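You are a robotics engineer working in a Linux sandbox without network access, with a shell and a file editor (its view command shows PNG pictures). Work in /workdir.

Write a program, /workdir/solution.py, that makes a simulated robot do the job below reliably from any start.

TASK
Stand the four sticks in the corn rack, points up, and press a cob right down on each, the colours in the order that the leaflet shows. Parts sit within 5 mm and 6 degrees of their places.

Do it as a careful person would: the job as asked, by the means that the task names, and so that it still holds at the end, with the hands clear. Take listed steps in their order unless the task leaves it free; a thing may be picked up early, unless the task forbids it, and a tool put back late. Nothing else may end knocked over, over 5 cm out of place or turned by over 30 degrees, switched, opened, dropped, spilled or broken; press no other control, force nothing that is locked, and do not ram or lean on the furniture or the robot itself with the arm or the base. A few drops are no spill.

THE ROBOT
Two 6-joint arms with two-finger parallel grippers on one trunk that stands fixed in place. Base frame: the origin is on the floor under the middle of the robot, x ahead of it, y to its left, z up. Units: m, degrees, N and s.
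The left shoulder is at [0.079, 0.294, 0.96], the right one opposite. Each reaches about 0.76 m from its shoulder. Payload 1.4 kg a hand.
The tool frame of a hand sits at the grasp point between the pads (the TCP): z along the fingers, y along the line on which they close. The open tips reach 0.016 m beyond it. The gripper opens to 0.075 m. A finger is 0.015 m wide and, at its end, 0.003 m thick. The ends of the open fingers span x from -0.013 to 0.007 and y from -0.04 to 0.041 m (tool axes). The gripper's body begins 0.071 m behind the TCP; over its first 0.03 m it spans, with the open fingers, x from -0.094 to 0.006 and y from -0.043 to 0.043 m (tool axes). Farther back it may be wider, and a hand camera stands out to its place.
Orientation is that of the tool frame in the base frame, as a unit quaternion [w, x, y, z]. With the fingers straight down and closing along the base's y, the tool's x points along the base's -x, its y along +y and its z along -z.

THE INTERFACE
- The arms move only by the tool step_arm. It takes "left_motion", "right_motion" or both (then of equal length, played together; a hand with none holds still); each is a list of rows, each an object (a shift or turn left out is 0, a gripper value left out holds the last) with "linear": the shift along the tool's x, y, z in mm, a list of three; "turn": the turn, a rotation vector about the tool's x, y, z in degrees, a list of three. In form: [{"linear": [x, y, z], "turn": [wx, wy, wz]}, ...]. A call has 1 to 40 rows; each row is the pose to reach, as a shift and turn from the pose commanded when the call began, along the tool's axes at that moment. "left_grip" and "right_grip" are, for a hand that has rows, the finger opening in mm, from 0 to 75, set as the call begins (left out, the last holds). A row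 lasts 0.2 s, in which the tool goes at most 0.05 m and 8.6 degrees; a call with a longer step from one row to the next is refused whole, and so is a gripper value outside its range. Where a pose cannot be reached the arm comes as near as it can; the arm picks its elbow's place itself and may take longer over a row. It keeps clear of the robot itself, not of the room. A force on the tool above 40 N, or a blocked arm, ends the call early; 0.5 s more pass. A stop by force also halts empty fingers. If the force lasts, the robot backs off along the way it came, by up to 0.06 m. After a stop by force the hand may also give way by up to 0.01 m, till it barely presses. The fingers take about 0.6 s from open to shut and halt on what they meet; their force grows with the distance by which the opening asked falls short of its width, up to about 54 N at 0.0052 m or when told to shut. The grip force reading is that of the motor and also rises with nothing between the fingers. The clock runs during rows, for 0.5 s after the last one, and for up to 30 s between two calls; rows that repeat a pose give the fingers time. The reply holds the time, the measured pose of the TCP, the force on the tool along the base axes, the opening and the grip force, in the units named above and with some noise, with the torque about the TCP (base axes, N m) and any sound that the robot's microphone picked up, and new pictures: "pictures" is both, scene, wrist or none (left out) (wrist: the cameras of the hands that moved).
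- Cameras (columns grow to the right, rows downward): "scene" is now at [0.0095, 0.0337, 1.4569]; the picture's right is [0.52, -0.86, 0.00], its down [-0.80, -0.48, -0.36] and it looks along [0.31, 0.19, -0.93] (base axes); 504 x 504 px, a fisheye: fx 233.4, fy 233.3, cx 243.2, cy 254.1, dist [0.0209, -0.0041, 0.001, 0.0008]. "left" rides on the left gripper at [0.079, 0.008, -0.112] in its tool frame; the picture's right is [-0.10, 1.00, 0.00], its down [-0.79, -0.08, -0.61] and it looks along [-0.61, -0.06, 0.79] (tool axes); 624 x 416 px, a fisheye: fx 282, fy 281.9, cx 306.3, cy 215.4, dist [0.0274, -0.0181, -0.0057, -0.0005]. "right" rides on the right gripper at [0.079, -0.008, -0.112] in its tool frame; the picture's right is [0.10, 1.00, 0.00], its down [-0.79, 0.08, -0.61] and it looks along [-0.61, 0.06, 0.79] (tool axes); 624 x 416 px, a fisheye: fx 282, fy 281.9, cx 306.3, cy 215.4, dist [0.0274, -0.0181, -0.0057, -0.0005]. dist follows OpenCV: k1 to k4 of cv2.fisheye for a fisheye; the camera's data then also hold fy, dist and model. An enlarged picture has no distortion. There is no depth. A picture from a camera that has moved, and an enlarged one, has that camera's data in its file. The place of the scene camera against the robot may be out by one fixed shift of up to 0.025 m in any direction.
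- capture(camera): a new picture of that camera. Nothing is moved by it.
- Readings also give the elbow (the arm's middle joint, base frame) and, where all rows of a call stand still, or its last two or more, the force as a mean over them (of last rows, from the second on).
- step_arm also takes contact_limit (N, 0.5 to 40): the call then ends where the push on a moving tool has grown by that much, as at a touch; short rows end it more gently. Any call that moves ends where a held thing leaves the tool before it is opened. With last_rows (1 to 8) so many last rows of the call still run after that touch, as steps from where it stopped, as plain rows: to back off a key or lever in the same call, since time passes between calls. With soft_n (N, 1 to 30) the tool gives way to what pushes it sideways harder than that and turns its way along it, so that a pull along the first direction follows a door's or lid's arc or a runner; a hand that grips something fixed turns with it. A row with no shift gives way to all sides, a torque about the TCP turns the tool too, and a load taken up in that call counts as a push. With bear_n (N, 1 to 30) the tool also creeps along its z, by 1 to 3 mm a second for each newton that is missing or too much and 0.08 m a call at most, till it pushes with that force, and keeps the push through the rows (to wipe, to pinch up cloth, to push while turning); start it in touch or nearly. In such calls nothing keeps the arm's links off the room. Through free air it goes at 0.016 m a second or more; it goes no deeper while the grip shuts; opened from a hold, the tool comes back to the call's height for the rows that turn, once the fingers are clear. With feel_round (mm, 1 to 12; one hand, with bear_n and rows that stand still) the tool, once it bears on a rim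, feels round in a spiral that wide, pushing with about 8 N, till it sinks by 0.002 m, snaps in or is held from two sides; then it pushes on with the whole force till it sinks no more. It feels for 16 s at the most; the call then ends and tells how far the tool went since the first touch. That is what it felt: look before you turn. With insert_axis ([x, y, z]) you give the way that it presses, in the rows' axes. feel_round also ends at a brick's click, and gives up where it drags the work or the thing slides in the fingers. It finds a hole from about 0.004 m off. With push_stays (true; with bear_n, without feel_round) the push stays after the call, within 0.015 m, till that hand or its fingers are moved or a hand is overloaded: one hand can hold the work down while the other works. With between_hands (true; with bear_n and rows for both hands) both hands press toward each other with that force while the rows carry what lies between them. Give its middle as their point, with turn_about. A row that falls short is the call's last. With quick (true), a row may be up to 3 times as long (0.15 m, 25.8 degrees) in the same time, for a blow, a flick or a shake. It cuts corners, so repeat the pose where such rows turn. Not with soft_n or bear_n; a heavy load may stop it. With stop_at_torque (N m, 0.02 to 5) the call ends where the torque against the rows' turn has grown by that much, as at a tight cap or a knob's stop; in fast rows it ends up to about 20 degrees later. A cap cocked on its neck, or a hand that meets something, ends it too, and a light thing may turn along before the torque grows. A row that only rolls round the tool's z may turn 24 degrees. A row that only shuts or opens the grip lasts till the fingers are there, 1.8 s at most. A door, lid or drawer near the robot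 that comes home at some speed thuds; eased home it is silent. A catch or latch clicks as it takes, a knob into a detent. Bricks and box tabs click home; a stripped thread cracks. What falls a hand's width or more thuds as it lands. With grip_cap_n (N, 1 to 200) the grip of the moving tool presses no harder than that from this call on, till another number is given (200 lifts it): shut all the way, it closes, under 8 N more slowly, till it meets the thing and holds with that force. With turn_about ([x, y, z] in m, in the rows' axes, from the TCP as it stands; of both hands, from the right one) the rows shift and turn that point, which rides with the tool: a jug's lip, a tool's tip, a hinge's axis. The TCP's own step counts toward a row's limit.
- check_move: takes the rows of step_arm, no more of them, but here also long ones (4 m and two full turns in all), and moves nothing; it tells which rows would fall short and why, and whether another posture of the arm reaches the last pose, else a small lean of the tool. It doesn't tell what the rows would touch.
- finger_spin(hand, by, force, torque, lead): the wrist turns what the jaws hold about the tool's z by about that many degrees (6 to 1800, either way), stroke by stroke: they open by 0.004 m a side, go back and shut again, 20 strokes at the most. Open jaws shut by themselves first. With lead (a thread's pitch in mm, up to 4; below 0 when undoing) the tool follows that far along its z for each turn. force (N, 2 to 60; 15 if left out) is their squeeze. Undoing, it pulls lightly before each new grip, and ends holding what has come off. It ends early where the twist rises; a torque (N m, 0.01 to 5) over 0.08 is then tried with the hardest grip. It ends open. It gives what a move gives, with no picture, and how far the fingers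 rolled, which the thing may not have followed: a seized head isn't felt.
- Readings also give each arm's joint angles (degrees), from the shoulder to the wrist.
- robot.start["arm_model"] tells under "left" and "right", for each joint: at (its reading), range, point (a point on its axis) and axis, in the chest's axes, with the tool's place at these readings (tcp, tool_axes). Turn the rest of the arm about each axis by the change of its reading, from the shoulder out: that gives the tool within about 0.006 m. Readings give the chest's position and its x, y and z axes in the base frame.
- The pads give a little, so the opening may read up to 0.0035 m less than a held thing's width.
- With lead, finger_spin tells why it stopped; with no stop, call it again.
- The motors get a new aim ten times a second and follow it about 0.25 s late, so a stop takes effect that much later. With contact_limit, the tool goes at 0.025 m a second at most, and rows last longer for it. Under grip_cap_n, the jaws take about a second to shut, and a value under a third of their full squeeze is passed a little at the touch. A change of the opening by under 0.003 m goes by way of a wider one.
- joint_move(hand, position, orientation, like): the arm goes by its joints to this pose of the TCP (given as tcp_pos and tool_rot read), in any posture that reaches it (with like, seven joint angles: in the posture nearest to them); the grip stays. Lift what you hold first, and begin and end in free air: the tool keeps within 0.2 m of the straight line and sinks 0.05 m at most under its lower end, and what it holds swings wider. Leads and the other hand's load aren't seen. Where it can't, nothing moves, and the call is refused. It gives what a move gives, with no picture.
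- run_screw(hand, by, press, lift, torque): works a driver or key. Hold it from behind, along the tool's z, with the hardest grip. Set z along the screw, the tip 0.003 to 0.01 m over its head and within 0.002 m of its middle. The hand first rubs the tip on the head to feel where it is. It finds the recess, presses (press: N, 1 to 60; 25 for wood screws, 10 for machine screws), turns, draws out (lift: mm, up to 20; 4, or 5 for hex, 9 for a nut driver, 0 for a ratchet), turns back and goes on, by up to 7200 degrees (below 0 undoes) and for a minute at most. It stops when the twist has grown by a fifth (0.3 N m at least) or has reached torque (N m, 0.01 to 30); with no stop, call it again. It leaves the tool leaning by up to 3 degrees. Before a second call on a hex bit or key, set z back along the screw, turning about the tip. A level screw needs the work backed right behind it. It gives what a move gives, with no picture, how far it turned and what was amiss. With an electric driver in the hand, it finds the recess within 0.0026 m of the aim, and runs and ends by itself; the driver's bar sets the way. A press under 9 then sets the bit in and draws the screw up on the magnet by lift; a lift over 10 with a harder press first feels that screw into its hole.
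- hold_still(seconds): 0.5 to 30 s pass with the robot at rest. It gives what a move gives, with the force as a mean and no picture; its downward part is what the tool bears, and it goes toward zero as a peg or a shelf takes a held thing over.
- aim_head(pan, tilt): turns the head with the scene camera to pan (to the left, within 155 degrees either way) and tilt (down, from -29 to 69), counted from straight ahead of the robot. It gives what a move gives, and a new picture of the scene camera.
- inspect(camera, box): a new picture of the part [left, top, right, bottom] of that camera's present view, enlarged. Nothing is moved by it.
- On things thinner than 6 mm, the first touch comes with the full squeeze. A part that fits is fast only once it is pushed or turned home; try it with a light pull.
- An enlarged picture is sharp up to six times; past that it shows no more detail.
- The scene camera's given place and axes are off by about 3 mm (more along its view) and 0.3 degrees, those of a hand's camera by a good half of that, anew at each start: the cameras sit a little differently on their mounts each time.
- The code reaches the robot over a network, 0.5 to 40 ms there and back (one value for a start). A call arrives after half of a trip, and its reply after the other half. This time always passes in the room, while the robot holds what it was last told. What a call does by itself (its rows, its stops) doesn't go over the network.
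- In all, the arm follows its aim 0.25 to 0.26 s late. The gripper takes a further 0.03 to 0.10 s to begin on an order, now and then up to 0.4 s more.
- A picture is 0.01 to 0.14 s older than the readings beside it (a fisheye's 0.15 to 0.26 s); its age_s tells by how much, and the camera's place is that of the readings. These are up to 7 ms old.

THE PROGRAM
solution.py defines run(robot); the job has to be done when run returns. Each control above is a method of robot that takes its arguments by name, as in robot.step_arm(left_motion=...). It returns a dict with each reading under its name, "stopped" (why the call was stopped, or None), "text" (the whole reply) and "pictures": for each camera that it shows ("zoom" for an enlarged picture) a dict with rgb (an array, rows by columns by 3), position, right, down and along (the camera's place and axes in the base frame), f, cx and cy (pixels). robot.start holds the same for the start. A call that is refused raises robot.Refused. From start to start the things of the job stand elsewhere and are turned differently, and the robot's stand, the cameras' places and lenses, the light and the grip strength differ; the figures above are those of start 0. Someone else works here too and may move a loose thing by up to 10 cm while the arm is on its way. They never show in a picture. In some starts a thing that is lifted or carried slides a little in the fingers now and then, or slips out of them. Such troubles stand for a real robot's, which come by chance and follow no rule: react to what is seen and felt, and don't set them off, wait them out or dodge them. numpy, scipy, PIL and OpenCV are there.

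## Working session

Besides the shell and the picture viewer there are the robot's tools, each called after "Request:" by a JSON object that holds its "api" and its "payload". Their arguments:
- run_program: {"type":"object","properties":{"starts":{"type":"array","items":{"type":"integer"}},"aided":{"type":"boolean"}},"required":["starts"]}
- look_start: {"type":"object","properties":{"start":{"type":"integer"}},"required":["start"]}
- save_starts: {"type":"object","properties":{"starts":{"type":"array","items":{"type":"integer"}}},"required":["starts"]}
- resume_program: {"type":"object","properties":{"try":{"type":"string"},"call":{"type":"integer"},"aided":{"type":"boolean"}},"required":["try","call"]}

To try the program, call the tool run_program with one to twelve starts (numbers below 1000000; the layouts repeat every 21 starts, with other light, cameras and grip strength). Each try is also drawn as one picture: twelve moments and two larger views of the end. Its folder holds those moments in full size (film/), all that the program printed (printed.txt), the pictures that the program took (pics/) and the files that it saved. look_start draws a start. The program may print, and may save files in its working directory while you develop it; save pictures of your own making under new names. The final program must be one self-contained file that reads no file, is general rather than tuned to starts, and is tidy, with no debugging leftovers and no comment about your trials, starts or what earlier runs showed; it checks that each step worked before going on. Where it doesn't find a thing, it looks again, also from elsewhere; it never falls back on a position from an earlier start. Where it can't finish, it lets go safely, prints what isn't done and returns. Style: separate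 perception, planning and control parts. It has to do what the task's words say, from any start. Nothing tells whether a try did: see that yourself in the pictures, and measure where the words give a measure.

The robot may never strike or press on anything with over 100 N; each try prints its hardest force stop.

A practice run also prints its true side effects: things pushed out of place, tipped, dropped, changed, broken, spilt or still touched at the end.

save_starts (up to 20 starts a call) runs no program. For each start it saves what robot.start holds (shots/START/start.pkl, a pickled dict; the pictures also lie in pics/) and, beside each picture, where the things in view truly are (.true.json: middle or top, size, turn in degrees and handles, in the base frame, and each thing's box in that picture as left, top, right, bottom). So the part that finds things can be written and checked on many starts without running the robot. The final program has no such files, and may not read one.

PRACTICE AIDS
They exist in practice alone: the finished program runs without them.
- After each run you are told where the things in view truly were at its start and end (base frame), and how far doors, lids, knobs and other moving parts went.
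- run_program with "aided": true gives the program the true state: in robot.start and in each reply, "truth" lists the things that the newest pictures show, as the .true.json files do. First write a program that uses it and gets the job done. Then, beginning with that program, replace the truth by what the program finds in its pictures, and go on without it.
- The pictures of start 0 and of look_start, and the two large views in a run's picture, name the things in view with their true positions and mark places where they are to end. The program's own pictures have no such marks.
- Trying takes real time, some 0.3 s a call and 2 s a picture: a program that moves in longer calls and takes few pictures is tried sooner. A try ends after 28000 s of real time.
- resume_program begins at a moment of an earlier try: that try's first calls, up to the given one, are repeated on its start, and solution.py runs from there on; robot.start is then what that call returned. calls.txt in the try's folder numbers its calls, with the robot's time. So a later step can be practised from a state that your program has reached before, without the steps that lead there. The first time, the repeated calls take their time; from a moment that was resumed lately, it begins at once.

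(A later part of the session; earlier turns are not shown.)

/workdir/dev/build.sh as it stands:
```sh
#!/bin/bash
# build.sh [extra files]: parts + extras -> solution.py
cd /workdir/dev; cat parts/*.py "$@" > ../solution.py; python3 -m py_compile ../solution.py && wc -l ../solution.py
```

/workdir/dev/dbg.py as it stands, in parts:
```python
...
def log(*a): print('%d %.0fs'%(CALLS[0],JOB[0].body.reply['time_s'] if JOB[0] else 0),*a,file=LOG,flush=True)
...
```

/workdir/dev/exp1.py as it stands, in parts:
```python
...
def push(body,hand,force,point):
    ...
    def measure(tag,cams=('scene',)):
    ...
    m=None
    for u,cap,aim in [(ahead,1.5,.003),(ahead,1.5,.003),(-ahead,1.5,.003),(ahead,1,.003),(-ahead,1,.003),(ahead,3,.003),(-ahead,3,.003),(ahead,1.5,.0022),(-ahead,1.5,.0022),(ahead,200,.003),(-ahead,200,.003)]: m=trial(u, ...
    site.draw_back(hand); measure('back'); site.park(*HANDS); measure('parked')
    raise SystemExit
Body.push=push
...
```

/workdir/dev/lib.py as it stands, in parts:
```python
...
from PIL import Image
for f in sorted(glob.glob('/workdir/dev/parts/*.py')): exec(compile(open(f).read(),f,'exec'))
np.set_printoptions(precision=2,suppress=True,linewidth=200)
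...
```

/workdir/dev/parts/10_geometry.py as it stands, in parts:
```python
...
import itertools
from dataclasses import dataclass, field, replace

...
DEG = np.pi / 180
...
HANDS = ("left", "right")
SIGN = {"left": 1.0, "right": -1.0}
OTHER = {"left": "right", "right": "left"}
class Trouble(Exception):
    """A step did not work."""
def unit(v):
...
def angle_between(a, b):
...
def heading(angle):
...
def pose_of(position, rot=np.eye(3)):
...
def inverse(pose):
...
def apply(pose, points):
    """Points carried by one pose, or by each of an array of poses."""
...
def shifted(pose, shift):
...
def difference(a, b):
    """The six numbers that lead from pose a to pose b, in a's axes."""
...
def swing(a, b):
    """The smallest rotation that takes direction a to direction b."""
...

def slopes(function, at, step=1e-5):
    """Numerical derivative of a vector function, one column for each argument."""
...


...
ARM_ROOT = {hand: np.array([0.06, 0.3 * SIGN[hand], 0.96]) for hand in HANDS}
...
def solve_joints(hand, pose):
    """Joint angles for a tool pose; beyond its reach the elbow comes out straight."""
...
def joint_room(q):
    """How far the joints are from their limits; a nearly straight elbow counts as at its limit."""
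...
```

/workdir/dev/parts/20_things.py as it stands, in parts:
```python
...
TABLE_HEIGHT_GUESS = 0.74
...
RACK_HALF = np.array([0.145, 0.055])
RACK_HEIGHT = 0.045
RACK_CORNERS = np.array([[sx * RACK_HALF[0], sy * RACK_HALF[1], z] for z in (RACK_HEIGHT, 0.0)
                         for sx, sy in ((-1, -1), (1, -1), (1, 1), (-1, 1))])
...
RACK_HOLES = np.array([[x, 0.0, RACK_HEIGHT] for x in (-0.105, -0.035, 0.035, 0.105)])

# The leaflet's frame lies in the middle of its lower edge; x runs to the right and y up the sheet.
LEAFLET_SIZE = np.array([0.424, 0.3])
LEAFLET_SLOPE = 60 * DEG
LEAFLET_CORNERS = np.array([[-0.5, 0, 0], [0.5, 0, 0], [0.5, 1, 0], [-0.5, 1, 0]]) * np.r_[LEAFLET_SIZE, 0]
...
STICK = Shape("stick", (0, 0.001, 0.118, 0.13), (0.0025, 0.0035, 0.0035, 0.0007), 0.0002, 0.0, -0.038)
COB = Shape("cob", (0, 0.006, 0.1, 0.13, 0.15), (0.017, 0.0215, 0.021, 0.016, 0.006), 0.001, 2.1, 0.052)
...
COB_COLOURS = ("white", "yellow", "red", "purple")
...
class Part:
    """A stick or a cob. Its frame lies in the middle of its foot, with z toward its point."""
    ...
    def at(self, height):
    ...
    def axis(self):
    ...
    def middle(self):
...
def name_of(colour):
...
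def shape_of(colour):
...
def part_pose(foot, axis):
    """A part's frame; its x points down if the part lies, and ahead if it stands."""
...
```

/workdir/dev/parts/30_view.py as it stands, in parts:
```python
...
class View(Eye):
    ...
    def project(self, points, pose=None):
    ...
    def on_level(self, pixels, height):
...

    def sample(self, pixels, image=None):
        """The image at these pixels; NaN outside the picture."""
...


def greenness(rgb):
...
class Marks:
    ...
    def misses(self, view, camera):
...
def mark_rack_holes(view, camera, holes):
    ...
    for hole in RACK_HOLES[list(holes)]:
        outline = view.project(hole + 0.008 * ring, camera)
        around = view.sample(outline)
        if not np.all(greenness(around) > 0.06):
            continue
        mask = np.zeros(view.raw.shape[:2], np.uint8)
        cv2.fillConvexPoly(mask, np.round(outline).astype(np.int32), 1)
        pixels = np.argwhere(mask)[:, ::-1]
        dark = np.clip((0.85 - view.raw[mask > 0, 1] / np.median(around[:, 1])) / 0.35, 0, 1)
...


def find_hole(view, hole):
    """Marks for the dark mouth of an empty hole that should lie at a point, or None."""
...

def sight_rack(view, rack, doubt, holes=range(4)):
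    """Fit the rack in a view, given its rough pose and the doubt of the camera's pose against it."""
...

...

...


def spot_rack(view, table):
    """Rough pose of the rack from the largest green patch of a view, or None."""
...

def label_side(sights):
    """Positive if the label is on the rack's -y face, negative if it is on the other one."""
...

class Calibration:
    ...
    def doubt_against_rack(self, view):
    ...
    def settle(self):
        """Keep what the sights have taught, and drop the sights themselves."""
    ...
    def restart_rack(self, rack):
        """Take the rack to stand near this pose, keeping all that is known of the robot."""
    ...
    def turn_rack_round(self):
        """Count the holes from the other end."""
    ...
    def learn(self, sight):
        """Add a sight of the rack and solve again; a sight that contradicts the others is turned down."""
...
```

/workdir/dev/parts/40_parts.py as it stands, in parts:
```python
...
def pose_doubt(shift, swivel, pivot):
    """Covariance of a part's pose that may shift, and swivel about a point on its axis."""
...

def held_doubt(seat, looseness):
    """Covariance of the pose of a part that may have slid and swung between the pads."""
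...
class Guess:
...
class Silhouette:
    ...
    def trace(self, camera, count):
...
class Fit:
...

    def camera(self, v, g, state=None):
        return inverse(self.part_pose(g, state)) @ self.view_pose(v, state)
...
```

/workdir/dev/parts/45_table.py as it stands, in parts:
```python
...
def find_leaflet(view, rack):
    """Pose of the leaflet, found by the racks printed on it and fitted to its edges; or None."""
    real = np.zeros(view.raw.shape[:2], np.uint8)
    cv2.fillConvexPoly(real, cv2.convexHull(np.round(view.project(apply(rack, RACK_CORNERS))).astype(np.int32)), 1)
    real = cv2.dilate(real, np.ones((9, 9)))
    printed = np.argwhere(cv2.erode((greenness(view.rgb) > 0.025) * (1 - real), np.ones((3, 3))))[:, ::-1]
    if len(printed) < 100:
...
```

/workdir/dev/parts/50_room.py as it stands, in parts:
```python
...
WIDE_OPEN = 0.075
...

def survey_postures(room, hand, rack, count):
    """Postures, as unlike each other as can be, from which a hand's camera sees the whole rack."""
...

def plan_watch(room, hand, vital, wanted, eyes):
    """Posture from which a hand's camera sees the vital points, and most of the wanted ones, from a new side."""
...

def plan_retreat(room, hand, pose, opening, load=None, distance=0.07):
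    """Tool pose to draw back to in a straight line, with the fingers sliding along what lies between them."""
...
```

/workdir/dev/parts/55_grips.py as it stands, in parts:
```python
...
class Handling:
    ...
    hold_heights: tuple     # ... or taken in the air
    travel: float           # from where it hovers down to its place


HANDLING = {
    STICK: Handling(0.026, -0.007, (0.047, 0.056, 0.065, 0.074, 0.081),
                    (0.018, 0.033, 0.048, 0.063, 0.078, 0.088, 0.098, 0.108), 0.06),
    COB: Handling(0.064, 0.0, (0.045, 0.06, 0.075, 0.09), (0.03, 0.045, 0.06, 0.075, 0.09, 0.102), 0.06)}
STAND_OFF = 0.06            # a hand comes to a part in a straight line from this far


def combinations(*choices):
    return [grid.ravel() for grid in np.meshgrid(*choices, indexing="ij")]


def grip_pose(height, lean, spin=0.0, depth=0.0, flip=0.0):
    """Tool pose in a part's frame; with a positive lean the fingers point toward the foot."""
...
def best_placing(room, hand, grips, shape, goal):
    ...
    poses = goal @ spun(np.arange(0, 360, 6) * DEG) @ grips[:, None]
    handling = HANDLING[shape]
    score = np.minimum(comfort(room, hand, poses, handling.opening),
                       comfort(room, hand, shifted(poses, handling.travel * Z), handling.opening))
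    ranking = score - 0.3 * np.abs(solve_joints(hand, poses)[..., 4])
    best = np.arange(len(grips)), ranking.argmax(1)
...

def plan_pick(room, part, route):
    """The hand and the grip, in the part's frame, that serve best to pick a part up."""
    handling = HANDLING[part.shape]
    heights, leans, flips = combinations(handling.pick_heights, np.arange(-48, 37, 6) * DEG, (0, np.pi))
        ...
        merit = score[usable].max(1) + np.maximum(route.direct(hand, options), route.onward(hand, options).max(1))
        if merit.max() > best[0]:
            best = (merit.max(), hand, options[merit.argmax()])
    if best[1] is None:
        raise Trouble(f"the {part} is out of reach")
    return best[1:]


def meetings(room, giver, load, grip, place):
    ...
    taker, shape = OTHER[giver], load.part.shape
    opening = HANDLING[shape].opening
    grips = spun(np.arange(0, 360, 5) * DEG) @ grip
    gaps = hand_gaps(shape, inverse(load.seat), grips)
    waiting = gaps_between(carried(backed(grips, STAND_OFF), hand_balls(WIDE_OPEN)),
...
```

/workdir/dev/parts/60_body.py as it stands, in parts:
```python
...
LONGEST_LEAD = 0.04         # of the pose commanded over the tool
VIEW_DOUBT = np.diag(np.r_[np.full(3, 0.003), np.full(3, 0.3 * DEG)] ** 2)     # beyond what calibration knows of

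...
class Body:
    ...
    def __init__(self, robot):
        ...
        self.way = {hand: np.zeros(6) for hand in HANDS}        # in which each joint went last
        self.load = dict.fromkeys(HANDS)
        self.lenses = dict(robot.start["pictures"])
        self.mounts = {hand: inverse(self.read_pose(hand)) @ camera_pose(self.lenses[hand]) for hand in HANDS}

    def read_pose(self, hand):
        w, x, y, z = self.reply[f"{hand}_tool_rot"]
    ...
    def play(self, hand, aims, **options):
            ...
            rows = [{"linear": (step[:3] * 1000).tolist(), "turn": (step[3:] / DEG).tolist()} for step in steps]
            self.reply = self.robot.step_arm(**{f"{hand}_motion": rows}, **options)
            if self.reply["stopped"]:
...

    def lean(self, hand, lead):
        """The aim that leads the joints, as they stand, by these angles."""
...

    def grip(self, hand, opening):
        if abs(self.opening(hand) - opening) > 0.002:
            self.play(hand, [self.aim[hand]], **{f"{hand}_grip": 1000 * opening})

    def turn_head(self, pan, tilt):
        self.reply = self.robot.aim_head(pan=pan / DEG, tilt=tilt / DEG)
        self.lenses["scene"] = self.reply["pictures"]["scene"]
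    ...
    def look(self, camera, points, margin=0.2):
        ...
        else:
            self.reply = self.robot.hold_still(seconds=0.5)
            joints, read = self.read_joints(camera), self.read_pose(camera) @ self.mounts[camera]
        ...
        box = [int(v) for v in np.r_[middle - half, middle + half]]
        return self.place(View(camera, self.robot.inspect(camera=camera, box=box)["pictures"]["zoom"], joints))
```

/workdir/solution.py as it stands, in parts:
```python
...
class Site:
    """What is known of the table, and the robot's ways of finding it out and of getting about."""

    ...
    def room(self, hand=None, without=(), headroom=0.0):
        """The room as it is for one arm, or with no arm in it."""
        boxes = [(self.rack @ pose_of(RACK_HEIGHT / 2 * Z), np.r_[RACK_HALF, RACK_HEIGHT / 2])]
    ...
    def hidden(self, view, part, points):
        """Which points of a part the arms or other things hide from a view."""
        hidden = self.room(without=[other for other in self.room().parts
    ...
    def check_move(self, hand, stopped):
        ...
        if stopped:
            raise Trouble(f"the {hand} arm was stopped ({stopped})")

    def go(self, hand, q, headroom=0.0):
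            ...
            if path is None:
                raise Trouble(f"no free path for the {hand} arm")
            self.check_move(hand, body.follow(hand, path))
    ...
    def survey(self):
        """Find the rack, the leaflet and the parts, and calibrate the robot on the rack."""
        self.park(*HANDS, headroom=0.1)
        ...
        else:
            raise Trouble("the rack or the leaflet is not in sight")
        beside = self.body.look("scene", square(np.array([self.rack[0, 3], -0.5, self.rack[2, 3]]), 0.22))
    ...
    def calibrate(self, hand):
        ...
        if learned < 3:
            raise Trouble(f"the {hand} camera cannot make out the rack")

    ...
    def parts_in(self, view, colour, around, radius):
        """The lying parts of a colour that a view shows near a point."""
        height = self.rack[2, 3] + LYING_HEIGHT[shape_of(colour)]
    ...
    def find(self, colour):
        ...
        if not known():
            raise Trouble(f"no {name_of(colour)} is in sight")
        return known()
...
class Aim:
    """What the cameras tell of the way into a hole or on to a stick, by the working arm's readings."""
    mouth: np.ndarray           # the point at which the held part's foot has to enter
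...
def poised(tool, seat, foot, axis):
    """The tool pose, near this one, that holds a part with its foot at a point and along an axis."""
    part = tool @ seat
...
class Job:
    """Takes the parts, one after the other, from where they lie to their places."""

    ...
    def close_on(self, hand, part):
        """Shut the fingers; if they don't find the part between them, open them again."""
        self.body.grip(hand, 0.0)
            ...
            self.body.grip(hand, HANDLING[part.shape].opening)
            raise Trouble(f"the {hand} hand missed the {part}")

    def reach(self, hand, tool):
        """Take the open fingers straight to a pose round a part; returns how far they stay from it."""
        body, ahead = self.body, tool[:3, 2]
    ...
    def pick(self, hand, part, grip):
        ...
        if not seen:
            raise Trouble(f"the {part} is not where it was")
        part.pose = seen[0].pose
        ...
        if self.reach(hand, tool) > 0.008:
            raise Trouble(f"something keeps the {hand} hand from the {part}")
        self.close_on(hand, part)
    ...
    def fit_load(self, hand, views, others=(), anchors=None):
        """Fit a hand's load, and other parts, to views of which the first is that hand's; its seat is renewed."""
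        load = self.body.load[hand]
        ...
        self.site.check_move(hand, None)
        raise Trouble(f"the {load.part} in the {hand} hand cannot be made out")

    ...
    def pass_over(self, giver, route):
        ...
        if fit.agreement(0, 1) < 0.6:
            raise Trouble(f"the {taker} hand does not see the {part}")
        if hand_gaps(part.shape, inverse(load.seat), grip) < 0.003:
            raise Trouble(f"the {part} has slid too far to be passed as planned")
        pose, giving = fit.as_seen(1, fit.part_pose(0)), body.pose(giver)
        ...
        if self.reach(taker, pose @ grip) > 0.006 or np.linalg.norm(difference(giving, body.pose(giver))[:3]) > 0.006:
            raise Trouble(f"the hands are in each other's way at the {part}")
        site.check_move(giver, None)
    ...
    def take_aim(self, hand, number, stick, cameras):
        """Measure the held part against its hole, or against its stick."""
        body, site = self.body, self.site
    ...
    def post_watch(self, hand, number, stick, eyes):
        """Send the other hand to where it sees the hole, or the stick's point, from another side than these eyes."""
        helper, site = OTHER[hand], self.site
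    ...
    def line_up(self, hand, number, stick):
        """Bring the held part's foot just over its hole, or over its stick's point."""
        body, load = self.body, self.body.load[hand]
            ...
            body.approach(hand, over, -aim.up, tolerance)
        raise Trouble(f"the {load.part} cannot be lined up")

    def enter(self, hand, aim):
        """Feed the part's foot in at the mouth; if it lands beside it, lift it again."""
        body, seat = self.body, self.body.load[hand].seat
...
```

```bash
cd /workdir/dev; python3 - <<'E'
s=open('exp1.py').read()
s=s.replace("[(ahead,1.5,.003),(ahead,1.5,.003),(-ahead,1.5,.003),(ahead,1,.003),(-ahead,1,.003),(ahead,3,.003),(-ahead,3,.003),(ahead,1.5,.0022),(-ahead,1.5,.0022),(ahead,200,.003),(-ahead,200,.003)]","[(ahead,1.5,.003),(ahead,1.5,.003),(ahead,1.5,.003),(ahead,1.5,.003)]")
s=s.replace("    site.draw_back(hand); measure('back'); site.park(*HANDS); measure('parked')\n","")
s=s.replace("    m=None\n","    m=None; LOUD[0]=True\n")
s+='''
LOUD=[False]; _play2=Body.play
def play(self,hand,aims,**k):
    r=_play2(self,hand,aims,**k)
    if LOUD[0]:
        log('     play',k,'tcp',self.pose(hand)[:3,3]*1000,'lead',(self.aim[hand][:3,3]-self.read_pose(hand)[:3,3])*1000,'aim q',solve_joints(hand,self.aim[hand])/DEG,'q',self.read_joints(hand)/DEG,'F',self.reply[hand+'_force'],self.reply[hand+'_grasp_force'],self.opening(hand),[l for l in self.reply['text'].split('\\n') if not l.startswith(('left_','right_','time','chest','head'))])
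    return r
Body.play=play
'''
open('exp1.py','w').write(s)
E
./build.sh dbg.py exp1.py
```

```text
2278 ../solution.py
```

Request:
{"api": "resume_program", "payload": {"try": "023_start7", "call": 336, "aided": true}}

```text
start 7: the program ran to its end; ended at 766 s after 113 calls; force stops 0; side effects: none; picture: runs/028_start7/film.png
truly, at the start (base frame, m): corn rack middle [0.582, 0.124, 0.762], turned -84.0 degrees; corn stick middle [0.408, -0.084, 0.759], turned -72.0 degrees; corn stick middle [0.419, -0.116, 0.759], turned -72.0 degrees; corn stick middle [0.429, -0.149, 0.759], turned -72.0 degrees; corn stick middle [0.439, -0.181, 0.759], turned -72.0 degrees; yellow corn cob middle [0.396, 0.182, 0.765], turned -89.0 degrees; purple corn cob middle [0.394, 0.336, 0.765], turned -89.0 degrees; white corn cob middle [0.397, 0.105, 0.765], turned -89.0 degrees; red corn cob middle [0.395, 0.259, 0.765], turned -89.0 degrees; cob tray middle [0.395, 0.221, 0.747], turned -89.0 degrees; stick rest middle [0.421, -0.133, 0.748], turned -72.0 degrees
truly, at the end (base frame, m): corn rack middle [0.579, 0.125, 0.762], turned -83.0 degrees; corn stick middle [0.568, 0.231, 0.812], turned -36.0 degrees; corn stick middle [0.576, 0.159, 0.812], turned 6.0 degrees; corn stick middle [0.584, 0.089, 0.812], turned -1.0 degrees; corn stick middle [0.591, 0.021, 0.812], turned -21.0 degrees; yellow corn cob middle [0.571, 0.234, 0.912], turned -100.0 degrees; purple corn cob middle [0.394, 0.336, 0.765], turned -89.0 degrees; white corn cob middle [0.397, 0.105, 0.765], turned -89.0 degrees; red corn cob middle [0.395, 0.259, 0.765], turned -89.0 degrees; cob tray middle [0.395, 0.221, 0.747], turned -89.0 degrees; stick rest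 middle [0.421, -0.133, 0.748], turned -72.0 degrees; corn leaflet middle [0.809, -0.171, 0.873], turned -91.0 degrees
```

```bash
cd /workdir/runs/028_start7; grep -v "fit0" log.txt | sed -n '/TRIAL/,$p' | sed 's/  */ /g' | cut -c1-260 | head -50; grep OPEN log.txt
```

```text
382 711s TRIAL [10. -1. 0.] 1.5 0.003
383 712s play {'left_grip': 0.0, 'grip_cap_n': 1.5} tcp [560.1 236.8 927.6] lead [ -5.8 0.8 -26.2] aim q [ -8. 28.4 48. -74.1 1.1 -0.6] q [ -7.9 27.6 47.4 -77.7 0.9 -0.6] F [-1.3, -0.5, 2.3] 5.6 0.0437 ["left joints allow a turn about the tool's z of: [110.0, 
384 713s play {} tcp [558.8 236.9 927.7] lead [ -9.2 1.2 -26.8] aim q [ -8. 28. 49.2 -74.8 1.1 -0.6] q [ -7.9 27.5 47.8 -78.1 0.9 -0.6] F [3.6, -0.3, 1.3] 5.2 0.0438 ["left joints allow a turn about the tool's z of: [110.0, -110.0]", 'stops so far: 1']
385 713s play {} tcp [556.2 237.5 927.7] lead [-10.1 1. -27.4] aim q [ -8. 27.6 50.1 -75.2 1.2 -0.6] q [ -7.9 27.4 48.5 -78.9 0.9 -0.6] F [2.4, -0.7, 1.6] 5.2 0.0437 ["left joints allow a turn about the tool's z of: [110.0, -110.0]", 'stops so far: 1']
386 714s play {} tcp [554. 237.8 927.5] lead [ -9.5 0.6 -27.8] aim q [ -8.1 27.3 50.4 -74.9 1.2 -0.6] q [ -7.9 27.2 49.1 -79.3 1. -0.6] F [1.7, -1.7, -0.1] 5.2 0.0437 ["left joints allow a turn about the tool's z of: [110.0, -110.0]", 'stops so far: 1']
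386 714s creep left . . -> [ 0.3 -0.5 -0.7] F [ 1.7 -1.7 -0.1]
387 715s play {} tcp [559.4 236.8 926.9] lead [ -5.4 0.1 -28.9] aim q [ -8.1 28.6 47.8 -73.3 1.1 -0.6] q [ -7.9 27.3 47.5 -77.1 0.9 -0.6] F [-3.7, 0.4, 3.8] 5.8 0.0437 ["left joints allow a turn about the tool's z of: [110.0, -110.0]", 'stops so far: 1']
388 716s play {} tcp [565.4 236.5 926.7] lead [ -5.9 -0.3 -29.7] aim q [ -8.1 29.7 46.5 -73.5 1.2 -0.6] q [ -7.9 28.3 46. -77. 0.9 -0.6] F [-2.8, 0.2, 3.9] 5.6 0.0437 ["left joints allow a turn about the tool's z of: [110.0, -110.0]", 'stops so far: 1']
389 716s play {} tcp [565.5 236.5 926.7] lead [ -5.3 -0.6 -30.2] aim q [ -8.1 30. 46.4 -73.6 1.1 -0.6] q [ -7.9 28.4 46. -77. 0.9 -0.6] F [-2.5, -0.8, 4.9] 5.2 0.0437 ["left joints allow a turn about the tool's z of: [110.0, -110.0]", 'stops so far: 1']
390 717s play {} tcp [565.5 236.6 926.7] lead [ -4.7 -1. -30.7] aim q [ -8.1 30.2 46.2 -73.8 1.1 -0.6] q [ -7.8 28.4 46. -77. 0.9 -0.6] F [-2.5, 0.3, 3.9] 5.4 0.0437 ["left joints allow a turn about the tool's z of: [110.0, -110.0]", 'stops so far: 1']
391 718s play {} tcp [567. 236. 926.6] lead [ -5.5 -0.8 -31.2] aim q [ -8.1 30.5 46.1 -74. 1.1 -0.6] q [ -7.9 28.8 45.7 -77.4 0.9 -0.6] F [-2.8, -0.1, 5.5] 5.2 0.0437 ["left joints allow a turn about the tool's z of: [110.0, -110.0]", 'stops so far: 1']
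392 718s play {} tcp [567. 236.1 926.8] lead [ -6.1 -0.7 -31.7] aim q [ -8.1 30.4 46.2 -73.9 1. -0.6] q [ -7.9 28.7 45.7 -77.3 0.9 -0.6] F [-1.1, -0.7, 4.8] 5.4 0.0437 ["left joints allow a turn about the tool's z of: [110.0, -110.0]", 'stops so far: 1']
393 719s play {} tcp [566.9 235.7 926.8] lead [ -6.6 -0.3 -32.3] aim q [ -8.1 30.3 46.3 -73.8 1. -0.6] q [ -7.9 28.7 45.7 -77.3 0.9 -0.6] F [-1.7, 0.1, 3.6] 5.5 0.0437 ["left joints allow a turn about the tool's z of: [110.0, -110.0]", 'stops so far: 1']
394 720s play {} tcp [567. 235.9 926.6] lead [ -7.1 -0.1 -32.6] aim q [ -8.1 30.3 46.4 -73.7 1. -0.6] q [ -7.9 28.8 45.7 -77.4 0.9 -0.6] F [-1.8, -0.9, 5.0] 4.9 0.0437 ["left joints allow a turn about the tool's z of: [110.0, -110.0]", 'stops so far: 1']
394 720s creep left . . -> [-0.7 0.3 -0.5] F [-1.8 -0.9 5. ]
395 720s held [ 4.7 1.8 -1. ] 2
396 721s play {'left_grip': 64.0} tcp [564.1 236.5 910.3] lead [ -4.9 -0.6 -16.2] aim q [ -8.1 30.3 46.4 -73.7 1. -0.6] q [ -7.9 29.3 45.7 -74.6 0.9 -0.6] F [0.0, -0.6, 2.0] 0.2 0.0638 ["left joints allow a turn about the tool's z of: [110.0, -110.0]", 'stops 
401 723s OPEN [4.9 2.1 0. ] 5.3 truth [4.7 1.8 0. ] 2 w 0.0638 F 0.0
401 723s TRIAL [10. -1. 0.] 1.5 0.003
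402 728s play {'left_grip': 0.0, 'grip_cap_n': 1.5} tcp [560.5 237.2 901.3] lead [-1.7 -1.3 -7.1] aim q [ -8.1 30.3 46.4 -73.7 1. -0.6] q [ -7.9 29.6 46.2 -73.6 0.9 -0.5] F [-0.1, 0.0, 1.9] 5.6 0.0439 ["left joints allow a turn about the tool's z of: [110.0, -
403 729s play {} tcp [548.1 238.7 902.5] lead [-0.8 -1.6 11.8] aim q [ -8.1 27.6 50.2 -78.7 1. -0.8] q [ -7.8 28.9 49.7 -77.6 0.7 -0.7] F [4.6, -1.3, -3.1] 4.3 0.0437 ["left joints allow a turn about the tool's z of: [90.0, -90.0]", 'stops so far: 1']
404 730s play {} tcp [541.9 237.7 903.9] lead [ 2.6 -0.7 29.8] aim q [ -8.2 25.4 51.2 -80.4 1.3 -0.8] q [ -8. 27.5 51.1 -77.3 0.8 -0.8] F [2.9, -0.1, -3.5] 4.6 0.0437 ["left joints allow a turn about the tool's z of: [80.0, -80.0]", 'stops so far: 1']
404 730s creep left . . -> [ 4.8 0.3 22.9] F [ 2.9 -0.1 -3.5]
404 730s creep left . . -> [16.8 -0.9 22.2] F [ 2.9 -0.1 -3.5]
405 730s held [-14.3 4.8 0. ] 5
406 731s play {'left_grip': 64.0} tcp [544.9 237.6 924.7] lead [ 0.2 -0.6 8.8] aim q [ -8.2 25.4 51.2 -80.4 1.3 -0.8] q [ -8. 25.7 51.1 -78.7 0.8 -0.8] F [1.5, -0.2, -1.2] 0.1 0.0638 ["left joints allow a turn about the tool's z of: [80.0, -80.0]", 'stops so f
411 733s OPEN [5.2 5.2 0. ] 7.3 truth [1.7 6.8 0. ] 3 w 0.0638 F 0.0
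411 733s TRIAL [10. -1. 0.] 1.5 0.003
412 738s play {'left_grip': 0.0, 'grip_cap_n': 1.5} tcp [545.3 238.6 926.6] lead [-0.2 -1.7 6.9] aim q [ -8.2 25.4 51.2 -80.4 1.3 -0.8] q [ -8. 25.7 51.1 -79.1 1.2 -0.8] F [0.5, -0.3, -0.1] 5.1 0.0429 ["left joints allow a turn about the tool's z of: [80.0, -8
413 738s play {} tcp [536.5 239.2 926.5] lead [-2.2 -1.3 6.4] aim q [ -8.3 24.5 54. -82.6 1.2 -0.6] q [ -8.1 25.4 53.5 -82. 1.2 -0.8] F [3.4, -0.5, 0.0] 4.9 0.0429 ["left joints allow a turn about the tool's z of: [70.0, -60.0]", 'stops so far: 1']
414 739s play {} tcp [531. 239.6 926.6] lead [-0.9 -1.3 6.3] aim q [ -8.3 23.6 55. -82.2 1.1 -0.4] q [ -8.2 24.3 54.7 -81.6 1.3 -0.7] F [4.0, -0.1, 0.4] 4.4 0.0428 ["left joints allow a turn about the tool's z of: [70.0, -70.0]", 'stops so far: 1']
414 739s creep left . . -> [ 0.4 -0.1 0.2] F [ 4. -0.1 0.4]
415 740s play {} tcp [535.9 239.9 926.4] lead [ 4.1 -2.9 6.7] aim q [ -8.3 24.7 52.5 -80.9 1. -0.3] q [ -8. 24.5 53.4 -80.2 1.2 -0.7] F [-3.7, -0.1, 1.1] 4.4 0.0427 ["left joints allow a turn about the tool's z of: [80.0, -70.0]", 'stops so far: 1']
416 741s play {} tcp [542.5 238.2 926.3] lead [ 3.4 -2.6 6.9] aim q [ -8.3 25.7 51. -80.7 0.9 -0.3] q [ -8. 25.5 51.8 -79.7 0.7 -0.5] F [-3.2, 1.2, 0.7] 3.9 0.0427 ["left joints allow a turn about the tool's z of: [80.0, -80.0]", 'stops so far: 1']
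417 742s play {} tcp [542.6 238.3 926.3] lead [ 4.1 -2.7 6.7] aim q [ -8.4 26. 50.9 -81. 1.2 -0.4] q [ -8. 25.5 51.8 -79.7 0.7 -0.5] F [-2.8, 0.4, 1.2] 4.5 0.0424 ["left joints allow a turn about the tool's z of: [80.0, -80.0]", 'stops so far: 1']
418 742s play {} tcp [544. 237.4 926.5] lead [ 3.5 -1.8 6.4] aim q [ -8.4 26.3 50.7 -81.4 1.5 -0.4] q [ -8.1 25.8 51.4 -79.8 1. -0.5] F [-3.5, 0.9, 0.1] 3.7 0.0424 ["left joints allow a turn about the tool's z of: [80.0, -70.0]", 'stops so far: 1']
419 743s play {} tcp [544.1 238.3 926.1] lead [ 3. -1.9 6.4] aim q [ -8.4 26.4 50.9 -81.6 1.5 -0.5] q [ -8. 25.9 51.5 -80. 0.9 -0.5] F [-1.6, 0.4, 1.7] 3.6 0.0424 ["left joints allow a turn about the tool's z of: [80.0, -70.0]", 'stops so far: 1']
420 744s play {} tcp [544.1 238. 926.2] lead [ 2.5 -1.6 6.2] aim q [ -8.4 26.4 51. -81.8 1.6 -0.6] q [ -8.1 25.9 51.4 -80. 1. -0.5] F [-1.9, -0.1, 1.5] 3.6 0.0424 ["left joints allow a turn about the tool's z of: [70.0, -70.0]", 'stops so far: 1']
421 744s play {} tcp [544.1 238. 926.2] lead [ 2. -1.3 6.1] aim q [ -8.4 26.4 51.1 -81.9 1.7 -0.7] q [ -8.1 25.9 51.4 -80. 1. -0.5] F [-1.4, 0.8, 1.5] 3.8 0.0424 ["left joints allow a turn about the tool's z of: [70.0, -70.0]", 'stops so far: 1']
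422 745s play {} tcp [544.2 238.3 926.4] lead [ 1.4 -1.3 5.7] aim q [ -8.4 26.4 51.3 -82. 1.7 -0.8] q [ -8. 25.8 51.4 -79.9 1. -0.5] F [-0.3, 0.0, 0.6] 3.3 0.0424 ["left joints allow a turn about the tool's z of: [70.0, -70.0]", 'stops so far: 1']
422 745s creep left . . -> [-0.7 0. -0.3] F [-0.3 0. 0.6]
423 745s held [1.7 2.8 0. ] 2
424 746s play {'left_grip': 64.0} tcp [544.7 238.3 930.2] lead [ 1. -1.3 1.9] aim q [ -8.4 26.4 51.3 -82. 1.7 -0.8] q [ -8.1 25.9 51.4 -80.9 1.3 -0.6] F [-1.7, 1.3, 1.9] 0.0 0.0634 ["left joints allow a turn about the tool's z of: [70.0, -70.0]", 'stops so far
429 748s OPEN [4.9 1.8 0. ] 5.2 truth [1.7 3.8 0. ] 2 w 0.0634 F 0.2
429 748s TRIAL [10. -1. 0.] 1.5 0.003
430 753s play {'left_grip': 0.0, 'grip_cap_n': 1.5} tcp [545.6 238.8 931.7] lead [ 0.2 -1.8 0.4] aim q [ -8.4 26.4 51.3 -82. 1.7 -0.8] q [ -8.2 25.9 51.3 -81.2 1.6 -0.6] F [0.2, 0.3, 0.6] 5.7 0.0427 ["left joints allow a turn about the tool's z of: [70.0, -70.
431 755s play {} tcp [538.2 239.2 931.7] lead [-3.1 -1.4 -4.1] aim q [ -8.3 25.2 53.8 -82.4 1.3 -0.7] q [ -8.2 25.5 53.3 -83.1 1.4 -0.6] F [1.6, 0.2, 0.3] 5.6 0.0427 ["left joints allow a turn about the tool's z of: [70.0, -70.0]", 'stops so far: 1']
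432 755s play {} tcp [534.4 239.5 931.5] lead [-4.5 -1.3 -7.9] aim q [ -8.3 24.2 54.9 -81.2 1. -0.7] q [ -8.1 24.7 54.1 -82.8 1.2 -0.6] F [2.9, -1.5, -0.7] 5.5 0.0427 ["left joints allow a turn about the tool's z of: [70.0, -70.0]", 'stops so far: 1']
433 756s play {} tcp [533.3 240.5 931.7] lead [ -5.7 -2.3 -12. ] aim q [ -8.3 23.9 55.2 -80.1 1. -0.7] q [ -8. 24. 54.3 -81.8 1. -0.6] F [1.7, -0.8, 0.1] 5.2 0.043 ["left joints allow a turn about the tool's z of: [80.0, -80.0]", 'stops so far: 1']
434 757s play {} tcp [532.4 238.9 931.1] lead [ -6.2 -1.5 -15.3] aim q [ -8.5 24.1 55.4 -79.8 1.1 -0.6] q [ -8.3 23.9 54.4 -81.7 1.4 -0.6] F [1.9, 0.3, 0.0] 5.0 0.043 ["left joints allow a turn about the tool's z of: [80.0, -80.0]", 'stops so far: 1']
401 723s OPEN [4.9 2.1 0. ] 5.3 truth [4.7 1.8 0. ] 2 w 0.0638 F 0.0
411 733s OPEN [5.2 5.2 0. ] 7.3 truth [1.7 6.8 0. ] 3 w 0.0638 F 0.0
429 748s OPEN [4.9 1.8 0. ] 5.2 truth [1.7 3.8 0. ] 2 w 0.0634 F 0.2
449 766s OPEN [4.4 4.1 0. ] 6.0 truth [0.7 5.8 0. ] 2 w 0.0638 F 0.0
```

```bash
cd /workdir/dev; cp -r parts parts_v1; python3 - <<'E'
import re
def sub(f,a,b):
    s=open('parts/'+f).read(); assert s.count(a)==1,(f,a,s.count(a)); open('parts/'+f,'w').write(s.replace(a,b))
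# things
sub('20_things.py','''
# The leaflet's frame''','''HOLE_NUMBERS = range(len(RACK_HOLES))

# The leaflet's frame''')
# view: silhouette mask + moved test
sub('30_view.py','''    def sample(self, pixels, image=None):''','''    def mask(self, points, pose=None):
        """The part of the picture that the hull of some points covers."""
        hull = cv2.convexHull(np.round(self.project(points, pose)).astype(np.int32))
        return cv2.fillConvexPoly(np.zeros(self.raw.shape[:2], np.uint8), hull, 1)

    def sample(self, pixels, image=None):''')
sub('30_view.py','''        outline = view.project(hole + 0.008 * ring, camera)
        around = view.sample(outline)
        if not np.all(greenness(around) > 0.06):
            continue
        mask = np.zeros(view.raw.shape[:2], np.uint8)
        cv2.fillConvexPoly(mask, np.round(outline).astype(np.int32), 1)
''','''        around = view.sample(view.project(hole + 0.008 * ring, camera))
        if not np.all(greenness(around) > 0.06):
            continue
        mask = view.mask(hole + 0.008 * ring, camera)
''')
sub('30_view.py','def sight_rack(view, rack, doubt, holes=range(4)):','def sight_rack(view, rack, doubt, holes=HOLE_NUMBERS):')
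sub('30_view.py','''def label_side(sights):''','''def rack_strays(view, rack, leaflet):
    """Whether a view shows the rack's green well outside where it should be."""
    allowed = view.mask(apply(rack, RACK_CORNERS + 0.008 * np.sign(RACK_CORNERS - RACK_CORNERS.mean(0))))
    green = cv2.erode((greenness(view.rgb) > 0.09).astype(np.uint8), np.ones((3, 3)))
    return (green > allowed + view.mask(apply(leaflet, LEAFLET_CORNERS))).sum() > 0.01 * allowed.sum()


def label_side(sights):''')
sub('45_table.py','''    real = np.zeros(view.raw.shape[:2], np.uint8)
    cv2.fillConvexPoly(real, cv2.convexHull(np.round(view.project(apply(rack, RACK_CORNERS))).astype(np.int32)), 1)
    real = cv2.dilate(real, np.ones((9, 9)))
''','''    real = cv2.dilate(view.mask(apply(rack, RACK_CORNERS)), np.ones((9, 9)))
''')
sub('40_parts.py','''def held_doubt(seat, looseness):''','''def standing_doubt(shape):
    """Covariance of the pose of a part in the rack, which leans as far as its stick has play."""
    return pose_doubt([0.0007, 0.0007, 0.002], 2 * DEG, STICK.seat / 2 - shape.seat)


def held_doubt(seat, looseness):''')
# room: watch postures
s=open('parts/50_room.py').read()
a=s.index('def plan_watch('); b=s.index('def plan_retreat(')
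s=s[:a]+'''def overhead_postures(room, hand, spot):
    """Postures from which a hand's camera looks down on a spot of the table; the steepest first."""
    distance, elevation, aside = combinations((0.3, 0.36, 0.42), np.arange(80, 34, -5) * DEG, (0, -0.4, 0.4))
    azimuth = np.arctan2(*(spot - ARM_ROOT[hand])[1::-1]) + aside
    q = solve_joints(hand, viewpoint(hand, spot, distance, azimuth, elevation))
    good = (joint_room(q) > 5 * DEG) & (room.clearance(hand, q, WIDE_OPEN) > 0.04)
    return unlike(q[good][np.argsort(np.abs(aside) - elevation)[:good.sum()] % max(good.sum(), 1)])


def watch_postures(room, hand, vital, wanted, eyes):
    """Postures from which a hand's camera sees the vital points, and most of the wanted ones, from a new side."""
    random = np.random.default_rng(4)
    n = 6000
    target = vital.mean(0)
    azimuth, distance = random.uniform(-120, 120, n) * DEG, random.uniform(0.18, 0.55, n)
    elevation, roll = random.uniform(11, 45, n) * DEG, random.normal(0, 8, n) * DEG
    poses = viewpoint(hand, target, distance, azimuth, elevation, random.uniform(12, 26, n) * DEG, roll)
    q = solve_joints(hand, poses)
    novelty = np.min([np.abs(np.sin(azimuth - np.arctan2(*(target - eye)[1::-1]))) for eye in eyes], 0)
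    merit = novelty - 1.2 * distance - 0.5 * elevation - 0.3 * np.abs(roll)
    chosen = np.flatnonzero(joint_room(q) > 5 * DEG)
    chosen = chosen[room.clearance(hand, q[chosen], WIDE_OPEN) > 0.035]
    points = np.r_[vital, wanted]
    ranking = {}
    for k in chosen[np.argsort(-merit[chosen])]:
        eye = apply(poses[k], CAMERA_SEAT[hand])
        lines = eye + np.linspace(0, 1.4, 90)[:, None, None] * (vital - eye)
        if any((distance_to_part(lines if part.shape is STICK else lines[:64], part) < 0.01).any()
               for part in room.parts):
            continue
        hidden = (hidden_by_balls(eye, points, room.other_arm[0], room.other_arm[1] + 0.004)
                  | hidden_by_balls(eye, points, *carried(poses[k], hand_balls(WIDE_OPEN))) | room.hides(eye, points))
        if not hidden[:len(vital)].any():
            ranking[k] = merit[k] - 0.5 * hidden.mean()
        if len(ranking) >= 60:
            break
    return unlike(q[sorted(ranking, key=ranking.get, reverse=True)])


'''+s[b:]
s=s.replace('''    good = (joint_room(q) > 5 * DEG) & (room.clearance(hand, q, WIDE_OPEN) > 0.04)
    return unlike(q[good][np.argsort(np.abs(aside) - elevation)[:good.sum()] % max(good.sum(), 1)])
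''','''    q = q[np.argsort(np.abs(aside) - elevation)]
    return unlike(q[(joint_room(q) > 5 * DEG) & (room.clearance(hand, q, WIDE_OPEN) > 0.04)])
''')
s=s.replace('''def survey_postures(''','''def unlike(postures, count=4):
    """The first few postures, leaving out those that are much like an earlier one."""
    kept = []
    for q in postures:
        if len(kept) < count and all(np.abs(q - other).max() > 15 * DEG for other in kept):
            kept.append(q)
    return kept


def survey_postures(''')
open('parts/50_room.py','w').write(s)
sub('55_grips.py','''def combinations(*choices):
    return [grid.ravel() for grid in np.meshgrid(*choices, indexing="ij")]


''','')
sub('10_geometry.py','''def slopes(function''','''def combinations(*choices):
    return [grid.ravel() for grid in np.meshgrid(*choices, indexing="ij")]


def slopes(function''')
sub('55_grips.py','''    travel: float           # from where it hovers down to its place


HANDLING = {
    STICK: Handling(0.026, -0.007, (0.047, 0.056, 0.065, 0.074, 0.081),
                    (0.018, 0.033, 0.048, 0.063, 0.078, 0.088, 0.098, 0.108), 0.06),
    COB: Handling(0.064, 0.0, (0.045, 0.06, 0.075, 0.09), (0.03, 0.045, 0.06, 0.075, 0.09, 0.102), 0.06)}
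STAND_OFF = 0.06            # a hand comes to a part in a straight line from this far
''','''

HANDLING = {
    STICK: Handling(0.026, -0.007, (0.047, 0.056, 0.065, 0.074, 0.081),
                    (0.018, 0.033, 0.048, 0.063, 0.078, 0.088, 0.098, 0.108)),
    COB: Handling(0.064, 0.0, (0.045, 0.06, 0.075, 0.09), (0.03, 0.045, 0.06, 0.075, 0.09, 0.102))}
STAND_OFF = 0.06            # a hand comes to a part in a straight line from this far
HOVER = 0.06                # a part is first brought this high over its place
''')
sub('55_grips.py','''    handling = HANDLING[shape]
    score = np.minimum(comfort(room, hand, poses, handling.opening),
                       comfort(room, hand, shifted(poses, handling.travel * Z), handling.opening))
''','''    opening = HANDLING[shape].opening
    score = np.minimum(comfort(room, hand, poses, opening), comfort(room, hand, shifted(poses, HOVER * Z), opening))
''')
sub('55_grips.py','''def plan_pick(room, part, route):
    """The hand and the grip, in the part's frame, that serve best to pick a part up."""
''','''def plan_pick(room, part, route, whim):
    """The hand and the grip, in the part's frame, that serve best to pick a part up; a whim varies the choice."""
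    random = np.random.default_rng(int(100 * whim))
''')
sub('55_grips.py','''        if merit.max() > best[0]:
            best = (merit.max(), hand, options[merit.argmax()])
    if best[1] is None:
        raise Trouble(f"the {part} is out of reach")
    return best[1:]
''','''        merit += whim * (random.random(len(merit)) + random.random())
        if merit.max() > best[0]:
            best = (merit.max(), hand, options[merit.argmax()])
    return best[1:]


def above_table(tool, opening, table):
    """The tool pose, drawn back so far that the fingers no more than touch the table."""
    middles, radii = carried(tool, hand_balls(opening))
    return backed(tool, max(table - 0.003 - (middles[:, 2] - radii).min(), 0) / -tool[2, 2])


def plan_lay_down(room, hand, load, origin):
    """Tool pose that holds a part lying low over a free spot, best of all over the one it came from."""
    shape = load.part.shape
    x, y, yaw = combinations(np.arange(0.4, 0.61, 0.05), np.arange(-0.3, 0.31, 0.05), np.arange(0, 360, 30) * DEG)
    middles = np.r_[[origin.middle] * 2, np.c_[x, y, x]]
    middles[:, 2] = room.table + max(shape.radius + 0.008, 0.028)
    axes = np.r_[[origin.axis, -origin.axis], heading(yaw)] * [1, 1, 0]
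    parts = np.array([part_pose(middle - shape.length / 2 * axis, axis) for middle, axis in zip(middles, axes)])
    tools = parts[:, None] @ spun(np.arange(0, 360, 15) * DEG) @ inverse(load.seat)
    tools = tools[range(len(tools)), tools[..., 2, 2].argmin(1)]
    opening = HANDLING[shape].opening
    merit = np.min([comfort(room, hand, tools, opening), comfort(room, hand, shifted(tools, HOVER * Z), opening),
                    room.gaps(hand, solve_joints(hand, tools), opening, load, True)[:, LOAD_START:].min(1) / 0.01], 0)
    if merit.max() <= 0:
        raise Trouble(f"there is no place to lay the {load.part} down")
    distance = np.linalg.norm(middles - origin.middle, axis=1)
    return tools[np.where(merit > 0, merit + (np.arange(len(merit)) < 2) - distance, -np.inf).argmax()]
''')
# body
sub('60_body.py','''        self.load = dict.fromkeys(HANDS)
''','''        self.load = dict.fromkeys(HANDS)
        self.snaps = 0          # how many have been heard
''')
sub('60_body.py','''    def read_pose(self, hand):''','''    def call(self, control, **arguments):
        try:
            reply = getattr(self.robot, control)(**arguments)
        except self.robot.Refused as refusal:
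            raise Trouble(f"{control} was refused: {refusal}") from None
        self.snaps += any(line.startswith("heard") and "snap" in line for line in reply["text"].splitlines())
        return reply

    def read_pose(self, hand):''')
sub('60_body.py','self.reply = self.robot.step_arm(**{f"{hand}_motion": rows}, **options)','self.reply = self.call("step_arm", **{f"{hand}_motion": rows}, **options)')
sub('60_body.py','self.robot.aim_head(pan','self.call("aim_head", pan')
sub('60_body.py','self.robot.hold_still(seconds','self.call("hold_still", seconds')
sub('60_body.py','self.robot.inspect(camera=camera','self.call("inspect", camera=camera')
sub('60_body.py','''    def lean(self, hand, lead):''','''    def sway(self, hand, goal):
        """Work the tool sideways till it is over or under a point, without pressing up or down."""
        for _ in range(5):
            miss = (goal - self.pose(hand)[:3, 3]) * [1, 1, 0]
            if np.linalg.norm(miss) < 0.0009 or self.play(hand, [shifted(self.aim[hand], 0.85 * miss)]):
                break

    def lean(self, hand, lead):''')
sub('60_body.py','''    def grip(self, hand, opening):
        if abs(self.opening(hand) - opening) > 0.002:
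            self.play(hand, [self.aim[hand]], **{f"{hand}_grip": 1000 * opening})
''','''    def grip(self, hand, opening, force=FULL_GRIP):
        if abs(self.opening(hand) - opening) > 0.002:
            self.play(hand, [self.aim[hand]], **{f"{hand}_grip": 1000 * opening}, grip_cap_n=force)
''')
sub('60_body.py','''VIEW_DOUBT =''','''FULL_GRIP = 200             # as a cap on the grip's force, this means none
VIEW_DOUBT =''')
E
cat > parts/70_scout.py <<'E'
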